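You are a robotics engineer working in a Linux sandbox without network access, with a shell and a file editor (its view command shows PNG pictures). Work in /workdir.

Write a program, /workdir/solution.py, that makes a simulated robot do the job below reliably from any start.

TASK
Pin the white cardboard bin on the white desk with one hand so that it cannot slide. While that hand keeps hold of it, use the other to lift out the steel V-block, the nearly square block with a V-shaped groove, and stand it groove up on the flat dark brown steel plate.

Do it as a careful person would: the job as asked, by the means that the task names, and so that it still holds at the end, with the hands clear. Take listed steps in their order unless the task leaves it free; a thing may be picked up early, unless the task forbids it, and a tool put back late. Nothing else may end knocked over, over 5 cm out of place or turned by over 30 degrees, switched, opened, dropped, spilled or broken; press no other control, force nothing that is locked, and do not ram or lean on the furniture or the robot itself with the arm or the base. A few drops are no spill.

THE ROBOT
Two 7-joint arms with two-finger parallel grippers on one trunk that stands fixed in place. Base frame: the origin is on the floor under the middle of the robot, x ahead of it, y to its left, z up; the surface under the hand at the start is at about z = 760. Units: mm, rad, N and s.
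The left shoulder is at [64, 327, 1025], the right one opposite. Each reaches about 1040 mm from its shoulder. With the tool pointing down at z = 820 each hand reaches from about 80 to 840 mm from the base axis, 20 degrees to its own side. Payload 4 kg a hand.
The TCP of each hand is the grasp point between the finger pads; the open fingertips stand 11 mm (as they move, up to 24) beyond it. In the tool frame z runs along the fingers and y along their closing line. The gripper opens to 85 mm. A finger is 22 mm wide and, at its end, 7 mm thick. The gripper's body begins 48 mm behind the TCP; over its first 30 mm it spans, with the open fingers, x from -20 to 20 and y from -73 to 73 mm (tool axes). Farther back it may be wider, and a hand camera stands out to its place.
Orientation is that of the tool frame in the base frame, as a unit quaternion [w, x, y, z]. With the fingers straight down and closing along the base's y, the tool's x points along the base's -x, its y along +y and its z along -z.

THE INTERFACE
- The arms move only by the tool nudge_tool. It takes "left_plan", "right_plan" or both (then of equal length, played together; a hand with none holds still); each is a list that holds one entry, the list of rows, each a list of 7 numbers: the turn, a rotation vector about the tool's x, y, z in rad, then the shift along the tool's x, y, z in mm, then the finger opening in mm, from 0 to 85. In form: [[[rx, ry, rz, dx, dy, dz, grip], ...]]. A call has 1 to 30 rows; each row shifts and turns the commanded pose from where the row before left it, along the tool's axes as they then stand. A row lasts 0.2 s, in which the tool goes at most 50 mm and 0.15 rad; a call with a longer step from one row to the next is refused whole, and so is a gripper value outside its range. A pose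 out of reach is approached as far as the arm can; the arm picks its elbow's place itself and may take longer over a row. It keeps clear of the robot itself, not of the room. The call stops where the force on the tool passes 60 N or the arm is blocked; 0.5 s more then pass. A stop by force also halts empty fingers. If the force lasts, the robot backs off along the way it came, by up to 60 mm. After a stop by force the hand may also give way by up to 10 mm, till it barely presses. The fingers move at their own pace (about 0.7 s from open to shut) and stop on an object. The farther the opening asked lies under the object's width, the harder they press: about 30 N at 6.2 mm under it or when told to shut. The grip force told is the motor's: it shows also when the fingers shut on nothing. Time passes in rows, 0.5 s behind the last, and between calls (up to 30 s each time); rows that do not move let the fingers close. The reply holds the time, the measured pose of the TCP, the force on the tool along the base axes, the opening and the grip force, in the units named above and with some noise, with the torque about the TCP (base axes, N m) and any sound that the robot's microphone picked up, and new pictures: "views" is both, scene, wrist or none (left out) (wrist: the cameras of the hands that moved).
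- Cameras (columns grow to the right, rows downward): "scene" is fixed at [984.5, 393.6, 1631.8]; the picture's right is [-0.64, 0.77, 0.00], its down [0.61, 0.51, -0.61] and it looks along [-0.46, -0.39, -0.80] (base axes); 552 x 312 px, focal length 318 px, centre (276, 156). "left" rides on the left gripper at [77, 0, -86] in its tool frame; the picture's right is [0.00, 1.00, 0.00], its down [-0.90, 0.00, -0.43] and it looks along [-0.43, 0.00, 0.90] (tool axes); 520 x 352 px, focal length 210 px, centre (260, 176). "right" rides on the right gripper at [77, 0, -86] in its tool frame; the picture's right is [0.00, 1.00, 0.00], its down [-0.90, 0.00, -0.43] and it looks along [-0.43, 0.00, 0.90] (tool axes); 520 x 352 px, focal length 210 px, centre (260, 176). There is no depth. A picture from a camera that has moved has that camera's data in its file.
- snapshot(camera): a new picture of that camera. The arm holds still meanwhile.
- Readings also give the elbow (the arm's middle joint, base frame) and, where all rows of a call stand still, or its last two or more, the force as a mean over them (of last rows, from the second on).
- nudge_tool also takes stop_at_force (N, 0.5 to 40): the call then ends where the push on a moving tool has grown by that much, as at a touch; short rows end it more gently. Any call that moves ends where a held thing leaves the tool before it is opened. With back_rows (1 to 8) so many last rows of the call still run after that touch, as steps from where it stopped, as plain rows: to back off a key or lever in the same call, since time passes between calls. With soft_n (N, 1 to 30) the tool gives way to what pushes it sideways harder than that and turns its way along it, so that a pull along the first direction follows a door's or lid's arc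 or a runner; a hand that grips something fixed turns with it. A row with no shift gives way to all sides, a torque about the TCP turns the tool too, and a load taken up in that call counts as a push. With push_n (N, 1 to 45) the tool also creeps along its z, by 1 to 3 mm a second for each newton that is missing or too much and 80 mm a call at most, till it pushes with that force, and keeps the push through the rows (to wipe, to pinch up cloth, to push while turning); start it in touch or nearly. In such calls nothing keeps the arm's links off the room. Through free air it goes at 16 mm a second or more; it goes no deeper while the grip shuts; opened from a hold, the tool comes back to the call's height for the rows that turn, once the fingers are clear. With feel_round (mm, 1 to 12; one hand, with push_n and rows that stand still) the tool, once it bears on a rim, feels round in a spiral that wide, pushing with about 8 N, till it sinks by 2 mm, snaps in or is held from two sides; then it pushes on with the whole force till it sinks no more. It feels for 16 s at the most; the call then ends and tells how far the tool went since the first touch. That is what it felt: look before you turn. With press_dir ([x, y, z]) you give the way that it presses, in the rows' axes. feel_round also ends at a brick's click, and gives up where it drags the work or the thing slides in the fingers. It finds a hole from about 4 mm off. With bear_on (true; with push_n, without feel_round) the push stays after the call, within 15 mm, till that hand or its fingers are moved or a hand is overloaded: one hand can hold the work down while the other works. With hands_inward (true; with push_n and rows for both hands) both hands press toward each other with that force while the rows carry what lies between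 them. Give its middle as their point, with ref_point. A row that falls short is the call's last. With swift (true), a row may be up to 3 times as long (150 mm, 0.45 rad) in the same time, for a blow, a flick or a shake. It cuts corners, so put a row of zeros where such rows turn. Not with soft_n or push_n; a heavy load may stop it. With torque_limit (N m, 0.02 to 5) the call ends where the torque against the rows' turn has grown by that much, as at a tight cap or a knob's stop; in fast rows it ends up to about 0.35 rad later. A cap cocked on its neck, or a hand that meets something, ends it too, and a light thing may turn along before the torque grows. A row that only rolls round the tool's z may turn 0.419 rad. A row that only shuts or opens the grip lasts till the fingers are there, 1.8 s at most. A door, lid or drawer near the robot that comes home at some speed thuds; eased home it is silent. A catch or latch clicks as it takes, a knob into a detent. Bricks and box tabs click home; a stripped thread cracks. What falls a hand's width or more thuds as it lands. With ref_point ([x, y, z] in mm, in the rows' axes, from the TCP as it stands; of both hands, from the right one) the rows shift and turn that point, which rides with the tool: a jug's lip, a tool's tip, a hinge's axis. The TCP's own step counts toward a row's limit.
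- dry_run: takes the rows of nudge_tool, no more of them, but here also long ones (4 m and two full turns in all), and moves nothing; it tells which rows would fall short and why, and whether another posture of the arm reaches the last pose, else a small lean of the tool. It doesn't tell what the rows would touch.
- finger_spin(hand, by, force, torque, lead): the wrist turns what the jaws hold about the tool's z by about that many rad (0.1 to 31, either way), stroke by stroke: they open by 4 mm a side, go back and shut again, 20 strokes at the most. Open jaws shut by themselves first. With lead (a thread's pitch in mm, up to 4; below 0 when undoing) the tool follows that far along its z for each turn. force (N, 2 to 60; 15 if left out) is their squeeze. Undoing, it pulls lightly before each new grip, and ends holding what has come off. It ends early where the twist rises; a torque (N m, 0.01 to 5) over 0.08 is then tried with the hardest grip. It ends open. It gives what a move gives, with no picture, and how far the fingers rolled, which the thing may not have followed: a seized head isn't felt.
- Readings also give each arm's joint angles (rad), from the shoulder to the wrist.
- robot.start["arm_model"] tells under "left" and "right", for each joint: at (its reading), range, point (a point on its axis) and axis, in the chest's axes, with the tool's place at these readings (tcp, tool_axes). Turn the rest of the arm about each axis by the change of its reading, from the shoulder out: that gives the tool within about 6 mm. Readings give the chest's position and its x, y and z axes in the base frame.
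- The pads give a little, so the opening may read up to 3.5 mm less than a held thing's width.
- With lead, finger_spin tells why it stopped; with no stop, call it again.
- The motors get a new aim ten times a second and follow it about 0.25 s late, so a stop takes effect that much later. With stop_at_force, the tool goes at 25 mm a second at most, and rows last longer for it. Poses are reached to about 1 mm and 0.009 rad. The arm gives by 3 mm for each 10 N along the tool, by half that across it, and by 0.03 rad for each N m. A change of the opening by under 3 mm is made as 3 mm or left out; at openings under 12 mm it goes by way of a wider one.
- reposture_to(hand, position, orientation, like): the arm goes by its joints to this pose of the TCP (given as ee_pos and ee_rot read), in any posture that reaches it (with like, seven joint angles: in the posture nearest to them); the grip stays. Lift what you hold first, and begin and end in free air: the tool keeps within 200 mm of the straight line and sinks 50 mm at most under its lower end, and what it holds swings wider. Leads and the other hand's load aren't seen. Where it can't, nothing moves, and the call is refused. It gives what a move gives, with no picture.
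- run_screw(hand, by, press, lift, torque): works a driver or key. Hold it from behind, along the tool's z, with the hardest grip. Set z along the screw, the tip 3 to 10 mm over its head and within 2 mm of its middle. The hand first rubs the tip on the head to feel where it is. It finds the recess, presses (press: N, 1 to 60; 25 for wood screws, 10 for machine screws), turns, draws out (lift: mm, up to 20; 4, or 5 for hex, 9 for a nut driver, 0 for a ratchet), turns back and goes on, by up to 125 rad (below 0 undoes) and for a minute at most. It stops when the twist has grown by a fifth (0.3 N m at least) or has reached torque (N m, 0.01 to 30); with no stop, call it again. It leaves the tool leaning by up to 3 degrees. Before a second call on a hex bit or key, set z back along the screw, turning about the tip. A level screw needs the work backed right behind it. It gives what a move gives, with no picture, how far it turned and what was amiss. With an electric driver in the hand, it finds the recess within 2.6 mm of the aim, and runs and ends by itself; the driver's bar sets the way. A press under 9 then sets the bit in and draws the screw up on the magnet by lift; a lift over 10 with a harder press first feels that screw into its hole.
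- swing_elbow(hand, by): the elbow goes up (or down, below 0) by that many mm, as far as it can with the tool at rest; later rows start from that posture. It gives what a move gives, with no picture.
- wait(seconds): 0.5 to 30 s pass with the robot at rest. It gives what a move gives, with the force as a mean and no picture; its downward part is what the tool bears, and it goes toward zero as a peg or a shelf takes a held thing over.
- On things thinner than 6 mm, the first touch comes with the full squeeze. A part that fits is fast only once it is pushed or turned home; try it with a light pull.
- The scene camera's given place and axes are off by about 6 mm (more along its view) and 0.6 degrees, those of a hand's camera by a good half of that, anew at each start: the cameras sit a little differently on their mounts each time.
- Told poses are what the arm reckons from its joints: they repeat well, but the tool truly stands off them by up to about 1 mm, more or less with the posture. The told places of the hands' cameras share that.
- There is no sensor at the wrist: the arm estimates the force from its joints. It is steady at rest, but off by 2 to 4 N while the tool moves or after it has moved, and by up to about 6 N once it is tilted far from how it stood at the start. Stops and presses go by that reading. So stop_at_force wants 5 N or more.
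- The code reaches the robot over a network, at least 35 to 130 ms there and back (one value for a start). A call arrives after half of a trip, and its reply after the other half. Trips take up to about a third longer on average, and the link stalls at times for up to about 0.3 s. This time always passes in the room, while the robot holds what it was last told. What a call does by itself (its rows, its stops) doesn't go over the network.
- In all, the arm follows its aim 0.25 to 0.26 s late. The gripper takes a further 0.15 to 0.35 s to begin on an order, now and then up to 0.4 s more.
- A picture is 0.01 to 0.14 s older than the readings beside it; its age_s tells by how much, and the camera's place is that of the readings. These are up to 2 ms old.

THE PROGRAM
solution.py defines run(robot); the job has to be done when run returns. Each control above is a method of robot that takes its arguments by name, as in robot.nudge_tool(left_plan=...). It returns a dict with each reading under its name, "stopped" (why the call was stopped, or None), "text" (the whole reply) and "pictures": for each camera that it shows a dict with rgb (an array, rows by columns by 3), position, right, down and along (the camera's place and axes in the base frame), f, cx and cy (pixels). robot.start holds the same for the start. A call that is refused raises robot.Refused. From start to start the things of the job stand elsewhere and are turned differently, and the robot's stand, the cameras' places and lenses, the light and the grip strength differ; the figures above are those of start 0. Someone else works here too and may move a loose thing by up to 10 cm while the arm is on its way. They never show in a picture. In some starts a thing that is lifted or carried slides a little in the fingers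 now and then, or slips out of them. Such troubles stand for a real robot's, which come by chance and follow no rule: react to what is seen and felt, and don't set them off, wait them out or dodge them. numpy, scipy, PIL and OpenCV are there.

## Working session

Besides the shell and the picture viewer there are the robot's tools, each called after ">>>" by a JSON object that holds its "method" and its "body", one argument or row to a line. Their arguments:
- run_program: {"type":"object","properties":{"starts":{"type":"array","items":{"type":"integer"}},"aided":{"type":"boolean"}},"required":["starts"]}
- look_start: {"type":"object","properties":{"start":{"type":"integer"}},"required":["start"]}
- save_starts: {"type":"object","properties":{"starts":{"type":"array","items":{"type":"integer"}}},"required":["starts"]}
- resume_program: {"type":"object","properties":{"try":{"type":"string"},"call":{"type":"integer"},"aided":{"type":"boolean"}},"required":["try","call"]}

Start 0 reads:
time_s: 0.0
left_ee_pos: [392.0, 242.3, 1124.8]
left_ee_rot: [0.001, -0.001, 1.0, 0.0]
left_ft_force: [0.0, 0.0, 0.0]
left_torque: [0.0, 0.0, 0.0]
left_opening: 85.2
left_finger_force: 0.1
left_joint angles: [2.189, -0.428, 1.421, 1.564, 0.424, 1.637, 2.388]
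left_elbow: [167.1, 461.1, 1410.1]
right_ee_pos: [433.4, -153.7, 1053.9]
right_ee_rot: [0.001, -0.001, 1.0, 0.0]
right_ft_force: [0.0, 0.0, 0.0]
right_torque: [0.0, 0.0, 0.0]
right_opening: 85.2
right_finger_force: 0.1
right_joint angles: [-0.03, 0.319, -0.644, 1.518, 0.195, 1.368, 2.513]
right_elbow: [188.0, -340.1, 1426.0]
chest position: [0.1, 0.1, 1024.8]
chest axes: [[1.0, -0.0002, 0.0], [0.0002, 1.0, 0.0], [0.0, 0.0, 1.0]]
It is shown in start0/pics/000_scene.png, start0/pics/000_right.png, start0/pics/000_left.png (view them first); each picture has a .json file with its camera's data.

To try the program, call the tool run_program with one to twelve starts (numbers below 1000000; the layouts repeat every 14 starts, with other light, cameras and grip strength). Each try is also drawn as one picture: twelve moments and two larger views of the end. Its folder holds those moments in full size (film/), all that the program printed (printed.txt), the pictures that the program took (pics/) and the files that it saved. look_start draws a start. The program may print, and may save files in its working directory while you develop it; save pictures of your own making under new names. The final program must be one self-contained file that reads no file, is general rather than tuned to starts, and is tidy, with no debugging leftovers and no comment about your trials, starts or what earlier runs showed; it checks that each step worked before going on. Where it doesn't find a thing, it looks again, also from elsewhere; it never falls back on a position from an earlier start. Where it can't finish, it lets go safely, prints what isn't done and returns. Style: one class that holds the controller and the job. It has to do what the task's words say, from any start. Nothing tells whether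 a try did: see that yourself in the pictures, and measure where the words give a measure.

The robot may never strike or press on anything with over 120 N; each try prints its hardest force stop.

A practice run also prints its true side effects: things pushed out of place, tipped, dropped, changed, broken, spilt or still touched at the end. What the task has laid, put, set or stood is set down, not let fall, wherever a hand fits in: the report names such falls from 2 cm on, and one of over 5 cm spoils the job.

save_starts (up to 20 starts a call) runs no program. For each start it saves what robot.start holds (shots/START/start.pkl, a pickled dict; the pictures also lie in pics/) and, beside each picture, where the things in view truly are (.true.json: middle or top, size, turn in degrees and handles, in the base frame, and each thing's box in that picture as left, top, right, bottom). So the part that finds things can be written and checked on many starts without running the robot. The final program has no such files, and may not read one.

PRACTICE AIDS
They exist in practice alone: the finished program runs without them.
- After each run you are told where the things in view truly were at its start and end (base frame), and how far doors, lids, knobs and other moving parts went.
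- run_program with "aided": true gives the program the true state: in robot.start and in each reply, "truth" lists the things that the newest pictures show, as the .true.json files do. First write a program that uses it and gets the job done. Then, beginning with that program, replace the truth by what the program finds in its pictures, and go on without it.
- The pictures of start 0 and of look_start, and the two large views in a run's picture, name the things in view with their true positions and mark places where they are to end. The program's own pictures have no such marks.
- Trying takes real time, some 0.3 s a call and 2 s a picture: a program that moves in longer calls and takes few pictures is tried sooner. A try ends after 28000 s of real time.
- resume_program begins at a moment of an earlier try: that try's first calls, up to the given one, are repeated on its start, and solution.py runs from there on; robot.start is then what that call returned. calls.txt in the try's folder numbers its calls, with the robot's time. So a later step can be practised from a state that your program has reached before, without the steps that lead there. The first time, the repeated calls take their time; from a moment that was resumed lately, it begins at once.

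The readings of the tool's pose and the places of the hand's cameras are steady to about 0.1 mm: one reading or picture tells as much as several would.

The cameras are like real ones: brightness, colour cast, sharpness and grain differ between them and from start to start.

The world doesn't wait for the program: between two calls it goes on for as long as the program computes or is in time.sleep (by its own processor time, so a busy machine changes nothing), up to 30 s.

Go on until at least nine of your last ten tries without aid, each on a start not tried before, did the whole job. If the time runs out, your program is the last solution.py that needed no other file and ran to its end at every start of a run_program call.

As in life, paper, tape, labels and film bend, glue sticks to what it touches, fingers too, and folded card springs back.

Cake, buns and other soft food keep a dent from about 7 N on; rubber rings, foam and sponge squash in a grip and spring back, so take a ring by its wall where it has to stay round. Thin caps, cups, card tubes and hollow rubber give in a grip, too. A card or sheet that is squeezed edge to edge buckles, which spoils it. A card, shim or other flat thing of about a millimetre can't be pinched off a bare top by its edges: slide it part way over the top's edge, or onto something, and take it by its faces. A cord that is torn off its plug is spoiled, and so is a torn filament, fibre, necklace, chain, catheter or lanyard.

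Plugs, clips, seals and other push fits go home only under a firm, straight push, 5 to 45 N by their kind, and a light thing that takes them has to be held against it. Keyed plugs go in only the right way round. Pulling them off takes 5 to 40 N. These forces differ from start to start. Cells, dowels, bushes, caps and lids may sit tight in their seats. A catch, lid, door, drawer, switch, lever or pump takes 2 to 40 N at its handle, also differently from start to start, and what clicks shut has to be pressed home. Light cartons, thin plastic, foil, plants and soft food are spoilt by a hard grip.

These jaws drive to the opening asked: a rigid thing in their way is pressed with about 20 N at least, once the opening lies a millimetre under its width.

```bash
cd /workdir; ls -laR . | head -50; cat start0/pics/*.json
```

```text
.:
total 16
drwxr-xr-x  4 agent agent 4096 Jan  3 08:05 .
drwxr-xr-x 22 root  root  4096 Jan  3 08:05 ..
drwxr-xr-x  2 agent agent 4096 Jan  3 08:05 pics
drwxr-xr-x  3 agent agent 4096 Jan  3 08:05 start0

./pics:
total 8
drwxr-xr-x 2 agent agent 4096 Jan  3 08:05 .
drwxr-xr-x 4 agent agent 4096 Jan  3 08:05 ..

./start0:
total 12
drwxr-xr-x 3 agent agent 4096 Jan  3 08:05 .
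drwxr-xr-x 4 agent agent 4096 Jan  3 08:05 ..
drwxr-xr-x 2 agent agent 4096 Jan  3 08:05 pics

./start0/pics:
total 808
drwxr-xr-x 2 agent agent   4096 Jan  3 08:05 .
drwxr-xr-x 3 agent agent   4096 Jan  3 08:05 ..
-rw-r--r-- 1 agent agent    194 Jan  1  1970 000_left.json
-rw-r--r-- 1 agent agent 244024 Jan  1  1970 000_left.png
-rw-r--r-- 1 agent agent    195 Jan  1  1970 000_right.json
-rw-r--r-- 1 agent agent 251093 Jan  1  1970 000_right.png
-rw-r--r-- 1 agent agent    194 Jan  1  1970 000_scene.json
-rw-r--r-- 1 agent agent 307068 Jan  1  1970 000_scene.png
{"position": [315.2, 240.7, 1211.7], "right": [-0.0003, 1.0, -0.0004], "down": [0.9009, 0.0005, 0.4342], "along": [0.4342, -0.0003, -0.9009], "f": 209.5, "cx": 260.0, "cy": 176.0, "age_s": 0.04}{"position": [355.8, -153.1, 1140.6], "right": [-0.0018, 1.0, -0.0002], "down": [0.9016, 0.0018, 0.4325], "along": [0.4325, 0.0006, -0.9016], "f": 209.5, "cx": 260.0, "cy": 176.0, "age_s": 0.038}{"position": [984.5, 393.6, 1631.8], "right": [-0.6435, 0.7654, 0.0], "down": [0.609, 0.512, -0.6058], "along": [-0.4637, -0.3898, -0.7956], "f": 318.4, "cx": 276.0, "cy": 156.0, "age_s": 0.101}
```

View /workdir/start0/pics/000_scene.png

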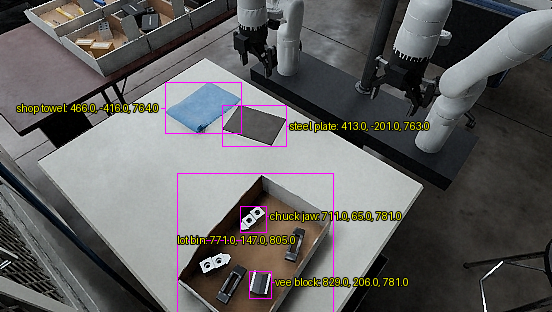

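View /workdir/start0/pics/000_right.png

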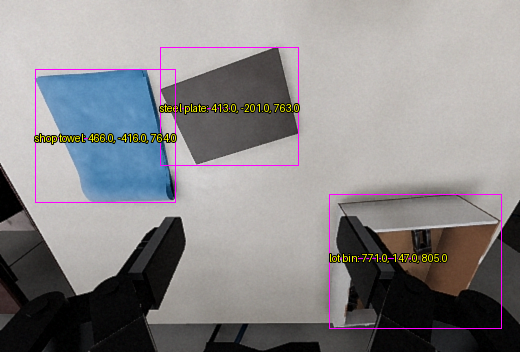

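View /workdir/start0/pics/000_left.png

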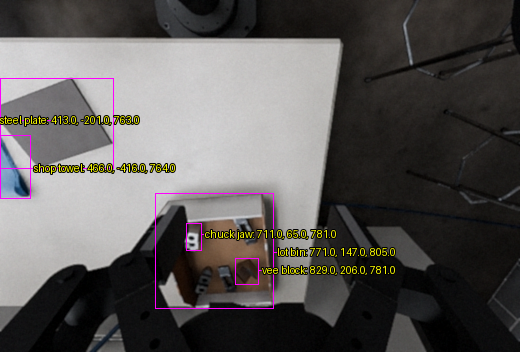

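>>> {"method": "save_starts", "body": {
  "starts": [0,1,2,3,4,5,6,7,8,9,10,11,12,13,14,15,16,17,18,19]
}}

```text
shots/0: start.pkl, pics/000_scene.true.json, pics/000_right.true.json, pics/000_left.true.json
shots/1: start.pkl, pics/000_scene.true.json, pics/000_right.true.json, pics/000_left.true.json
shots/2: start.pkl, pics/000_scene.true.json, pics/000_right.true.json, pics/000_left.true.json
shots/3: start.pkl, pics/000_scene.true.json, pics/000_right.true.json, pics/000_left.true.json
shots/4: start.pkl, pics/000_scene.true.json, pics/000_right.true.json, pics/000_left.true.json
shots/5: start.pkl, pics/000_scene.true.json, pics/000_right.true.json, pics/000_left.true.json
shots/6: start.pkl, pics/000_scene.true.json, pics/000_right.true.json, pics/000_left.true.json
shots/7: start.pkl, pics/000_scene.true.json, pics/000_right.true.json, pics/000_left.true.json
shots/8: start.pkl, pics/000_scene.true.json, pics/000_right.true.json, pics/000_left.true.json
shots/9: start.pkl, pics/000_scene.true.json, pics/000_right.true.json, pics/000_left.true.json
shots/10: start.pkl, pics/000_scene.true.json, pics/000_right.true.json, pics/000_left.true.json
shots/11: start.pkl, pics/000_scene.true.json, pics/000_right.true.json, pics/000_left.true.json
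shots/12: start.pkl, pics/000_scene.true.json, pics/000_right.true.json, pics/000_left.true.json
shots/13: start.pkl, pics/000_scene.true.json, pics/000_right.true.json, pics/000_left.true.json
shots/14: start.pkl, pics/000_scene.true.json, pics/000_right.true.json, pics/000_left.true.json
shots/15: start.pkl, pics/000_scene.true.json, pics/000_right.true.json, pics/000_left.true.json
shots/16: start.pkl, pics/000_scene.true.json, pics/000_right.true.json, pics/000_left.true.json
shots/17: start.pkl, pics/000_scene.true.json, pics/000_right.true.json, pics/000_left.true.json
shots/18: start.pkl, pics/000_scene.true.json, pics/000_right.true.json, pics/000_left.true.json
shots/19: start.pkl, pics/000_scene.true.json, pics/000_right.true.json, pics/000_left.true.json
```

```bash
cd /workdir; ls shots/0/pics; for f in shots/0/pics/*.true.json; do echo $f; cat $f; echo; done; python3 -c "
import pickle,numpy as np
d=pickle.load(open('shots/0/start.pkl','rb'))
for k,v in d.items():
    if k=='pictures':
        for c,p in v.items(): print(c,{a:(b if a!='rgb' else b.shape) for a,b in p.items()})
    else: print(repr(k),v)
"; nproc; free -g; python3 -V; pip list 2>/dev/null
```

```text
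000_left.json
000_left.png
000_left.true.json
000_right.json
000_right.png
000_right.true.json
000_scene.json
000_scene.png
000_scene.true.json
shots/0/pics/000_left.true.json
{"time_s": 0.0, "things": [{"name": "lot bin", "centre": [771.0, 147.0, 805.0], "size": [243.0, 365.0, 90.0], "yaw": 95.0, "tilt": 0, "foot_top_z": [760.0, 850.0], "box": [155, 193, 273, 308]}, {"name": "vee block", "centre": [829.0, 206.0, 781.0], "size": [50.0, 44.0, 36.0], "yaw": 29.0, "tilt": 0, "foot_top_z": [763.0, 799.0], "box": [235, 258, 258, 284]}, {"name": "steel plate", "centre": [413.0, -201.0, 763.0], "size": [200.0, 140.0, 6.0], "yaw": 107.0, "tilt": 0, "foot_top_z": [760.0, 766.0], "box": [0, 78, 113, 168]}, {"name": "shop towel", "centre": [466.0, -416.0, 764.0], "corners": [[593.0, -506.0, 761.0], [583.0, -328.0, 768.0], [347.0, -334.0, 761.0], [359.0, -515.0, 762.0]], "top_z": 787.0, "own_corners": [[347.0, -334.0, 761.0], [346.0, -341.0, 762.0], [353.0, -340.0, 764.0], [358.0, -336.0, 765.0]], "lies_open": 0.27, "box": [0, 135, 30, 198]}, {"name": "chuck jaw", "centre": [711.0, 65.0, 781.0], "size": [78.0, 32.0, 36.0], "yaw": -9.0, "tilt": 0, "foot_top_z": [763.0, 799.0], "box": [186, 223, 201, 250]}]}
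shots/0/pics/000_right.true.json
{"time_s": 0.0, "things": [{"name": "lot bin", "centre": [771.0, 147.0, 805.0], "size": [243.0, 365.0, 90.0], "yaw": 95.0, "tilt": 0, "foot_top_z": [760.0, 850.0], "box": [329, 194, 501, 328]}, {"name": "vee block", "centre": [829.0, 206.0, 781.0], "size": [50.0, 44.0, 36.0], "yaw": 29.0, "tilt": 0, "foot_top_z": [763.0, 799.0]}, {"name": "steel plate", "centre": [413.0, -201.0, 763.0], "size": [200.0, 140.0, 6.0], "yaw": 107.0, "tilt": 0, "foot_top_z": [760.0, 766.0], "box": [160, 47, 298, 165]}, {"name": "shop towel", "centre": [466.0, -416.0, 764.0], "corners": [[593.0, -506.0, 761.0], [583.0, -328.0, 768.0], [347.0, -334.0, 761.0], [359.0, -515.0, 762.0]], "top_z": 787.0, "own_corners": [[347.0, -334.0, 761.0], [346.0, -341.0, 762.0], [353.0, -340.0, 764.0], [358.0, -336.0, 765.0]], "lies_open": 0.27, "box": [35, 69, 175, 202]}, {"name": "chuck jaw", "centre": [711.0, 65.0, 781.0], "size": [78.0, 32.0, 36.0], "yaw": -9.0, "tilt": 0, "foot_top_z": [763.0, 799.0]}]}
shots/0/pics/000_scene.true.json
{"time_s": 0.0, "things": [{"name": "lot bin", "centre": [771.0, 147.0, 805.0], "size": [243.0, 365.0, 90.0], "yaw": 95.0, "tilt": 0, "foot_top_z": [760.0, 850.0], "box": [177, 173, 333, 312]}, {"name": "vee block", "centre": [829.0, 206.0, 781.0], "size": [50.0, 44.0, 36.0], "yaw": 29.0, "tilt": 0, "foot_top_z": [763.0, 799.0], "box": [249, 271, 271, 298]}, {"name": "steel plate", "centre": [413.0, -201.0, 763.0], "size": [200.0, 140.0, 6.0], "yaw": 107.0, "tilt": 0, "foot_top_z": [760.0, 766.0], "box": [222, 105, 286, 146]}, {"name": "shop towel", "centre": [466.0, -416.0, 764.0], "corners": [[593.0, -506.0, 761.0], [583.0, -328.0, 768.0], [347.0, -334.0, 761.0], [359.0, -515.0, 762.0]], "top_z": 787.0, "own_corners": [[347.0, -334.0, 761.0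], [346.0, -341.0, 762.0], [353.0, -340.0, 764.0], [358.0, -336.0, 765.0]], "lies_open": 0.27, "box": [165, 82, 241, 133]}, {"name": "chuck jaw", "centre": [711.0, 65.0, 781.0], "size": [78.0, 32.0, 36.0], "yaw": -9.0, "tilt": 0, "foot_top_z": [763.0, 799.0], "box": [240, 206, 266, 232]}]}
'stopped' None
'text' time_s: 0.0
left_ee_pos: [392.0, 242.3, 1124.8]
left_ee_rot: [0.001, -0.001, 1.0, 0.0]
left_ft_force: [0.0, 0.0, 0.0]
left_torque: [0.0, 0.0, 0.0]
left_opening: 85.2
left_finger_force: 0.1
left_joint angles: [2.189, -0.428, 1.421, 1.564, 0.424, 1.637, 2.388]
left_elbow: [167.1, 461.1, 1410.1]
right_ee_pos: [433.4, -153.7, 1053.9]
right_ee_rot: [0.001, -0.001, 1.0, 0.0]
right_ft_force: [0.0, 0.0, 0.0]
right_torque: [0.0, 0.0, 0.0]
right_opening: 85.2
right_finger_force: 0.1
right_joint angles: [-0.03, 0.319, -0.644, 1.518, 0.195, 1.368, 2.513]
right_elbow: [188.0, -340.1, 1426.0]
chest position: [0.1, 0.1, 1024.8]
chest axes: [[1.0, -0.0002, 0.0], [0.0002, 1.0, 0.0], [0.0, 0.0, 1.0]]
'time_s' 0.0
'left_ee_pos' [392.0, 242.3, 1124.8]
'left_ee_rot' [0.001, -0.001, 1.0, 0.0]
'left_ft_force' [0.0, 0.0, 0.0]
'left_torque' [0.0, 0.0, 0.0]
'left_opening' 85.2
'left_finger_force' 0.1
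'left_joint angles' [2.189, -0.428, 1.421, 1.564, 0.424, 1.637, 2.388]
'left_elbow' [167.1, 461.1, 1410.1]
'right_ee_pos' [433.4, -153.7, 1053.9]
'right_ee_rot' [0.001, -0.001, 1.0, 0.0]
'right_ft_force' [0.0, 0.0, 0.0]
'right_torque' [0.0, 0.0, 0.0]
'right_opening' 85.2
'right_finger_force' 0.1
'right_joint angles' [-0.03, 0.319, -0.644, 1.518, 0.195, 1.368, 2.513]
'right_elbow' [188.0, -340.1, 1426.0]
'chest position' [0.1, 0.1, 1024.8]
'chest axes' [[1.0, -0.0002, 0.0], [0.0002, 1.0, 0.0], [0.0, 0.0, 1.0]]
scene {'position': array([ 984.5,  393.6, 1631.8]), 'right': array([-0.6435,  0.7654,  0.    ]), 'down': array([ 0.609 ,  0.512 , -0.6058]), 'along': array([-0.4637, -0.3898, -0.7956]), 'f': 318.4, 'cx': 276.0, 'cy': 156.0, 'age_s': 0.101, 'rgb': (312, 552, 3)}
right {'position': array([ 355.8, -153.1, 1140.6]), 'right': array([-1.8e-03,  1.0e+00, -2.0e-04]), 'down': array([0.9016, 0.0018, 0.4325]), 'along': array([ 4.325e-01,  6.000e-04, -9.016e-01]), 'f': 209.5, 'cx': 260.0, 'cy': 176.0, 'age_s': 0.038, 'rgb': (352, 520, 3)}
left {'position': array([ 315.2,  240.7, 1211.7]), 'right': array([-3.e-04,  1.e+00, -4.e-04]), 'down': array([9.009e-01, 5.000e-04, 4.342e-01]), 'along': array([ 4.342e-01, -3.000e-04, -9.009e-01]), 'f': 209.5, 'cx': 260.0, 'cy': 176.0, 'age_s': 0.04, 'rgb': (352, 520, 3)}
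'arm_model' {'left': {'at': [2.18847, -0.42778, 1.41983, 1.56451, 0.42481, 1.63642, 2.38796], 'range': [[-3.05433, 3.05433], [-2.19911, 2.19911], [-3.05433, 3.05433], [0.03491, 2.53073], [-3.05433, 3.05433], [-2.04204, 2.04204], [-3.05433, 3.05433]], 'point': [[60.0, 330.0, -128.4], [64.4, 326.9, 0.0], [120.1, 394.3, 191.4], [166.6, 461.4, 385.5], [314.2, 315.1, 402.3], [391.3, 242.7, 409.5], [391.6, 242.5, 242.0]], 'axis': [[0.0, 0.0, -1.0], [0.8152, -0.5792, 0.0], [0.2402, 0.3382, 0.9099], [0.6436, 0.6463, -0.4101], [0.7282, -0.682, 0.068], [0.6835, 0.7299, 0.0012], [0.0026, -0.0008, -1.0]], 'slides': [False, False, False, False, False, False, False], 'tcp': [391.9, 242.3, 100.0], 'tool_axes': [[-1.0, -0.0011, -0.0026], [-0.0011, 1.0, -0.0008], [0.0026, -0.0008, -1.0]]}, 'right': {'at': [-0.0295, 0.31887, -0.64472, 1.51913, 0.19478, 1.36781, 2.51362], 'range': [[-3.05433, 3.05433], [-2.19911, 2.19911], [-3.05433, 3.05433], [0.03491, 2.53073], [-3.05433, 3.05433], [-2.04204, 2.04204], [-3.05433, 3.05433]], 'point': [[60.0, -330.0, -128.4], [59.8, -335.4, 0.0], [125.6, -343.7, 199.8], [188.0, -340.4, 400.7], [349.5, -214.9, 360.0], [433.3, -153.7, 338.7], [433.3, -153.6, 171.2]], 'axis': [[0.0, 0.0, 1.0], [0.0294, 0.9996, 0.0], [-0.3134, 0.0092, -0.9496], [-0.5469, 0.8157, 0.1884], [-0.7915, -0.5771, 0.2012], [-0.5893, 0.8079, -0.0011], [-0.0009, 0.0007, 1.0]], 'slides': [False, False, False, False, False, False, False], 'tcp': [433.5, -153.7, 29.2], 'tool_axes': [[-1.0, -0.0023, -0.0009], [-0.0023, 1.0, -0.0007], [0.0009, -0.0007, -1.0]]}}
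2
               total        used        free      shared  buff/cache   available
Mem:               3           0           3           0           0           3
Swap:              0           0           0
Python 3.13.15
```

```bash
cd /workdir; mkdir -p v; python3 -c "
from PIL import Image
for k,rng in enumerate([range(0,6),range(6,12),range(12,18)]):
    im=Image.new('RGB',(552*2*3//2,312*3*3//2))
    for j,s in enumerate(rng):
        a=Image.open(f'shots/{s}/pics/000_scene.png').resize((828,468),Image.LANCZOS)
        im.paste(a,((j%2)*828,(j//2)*468))
    im.save(f'v/scenes{k}.png')
"
```

```text
(no output)
```

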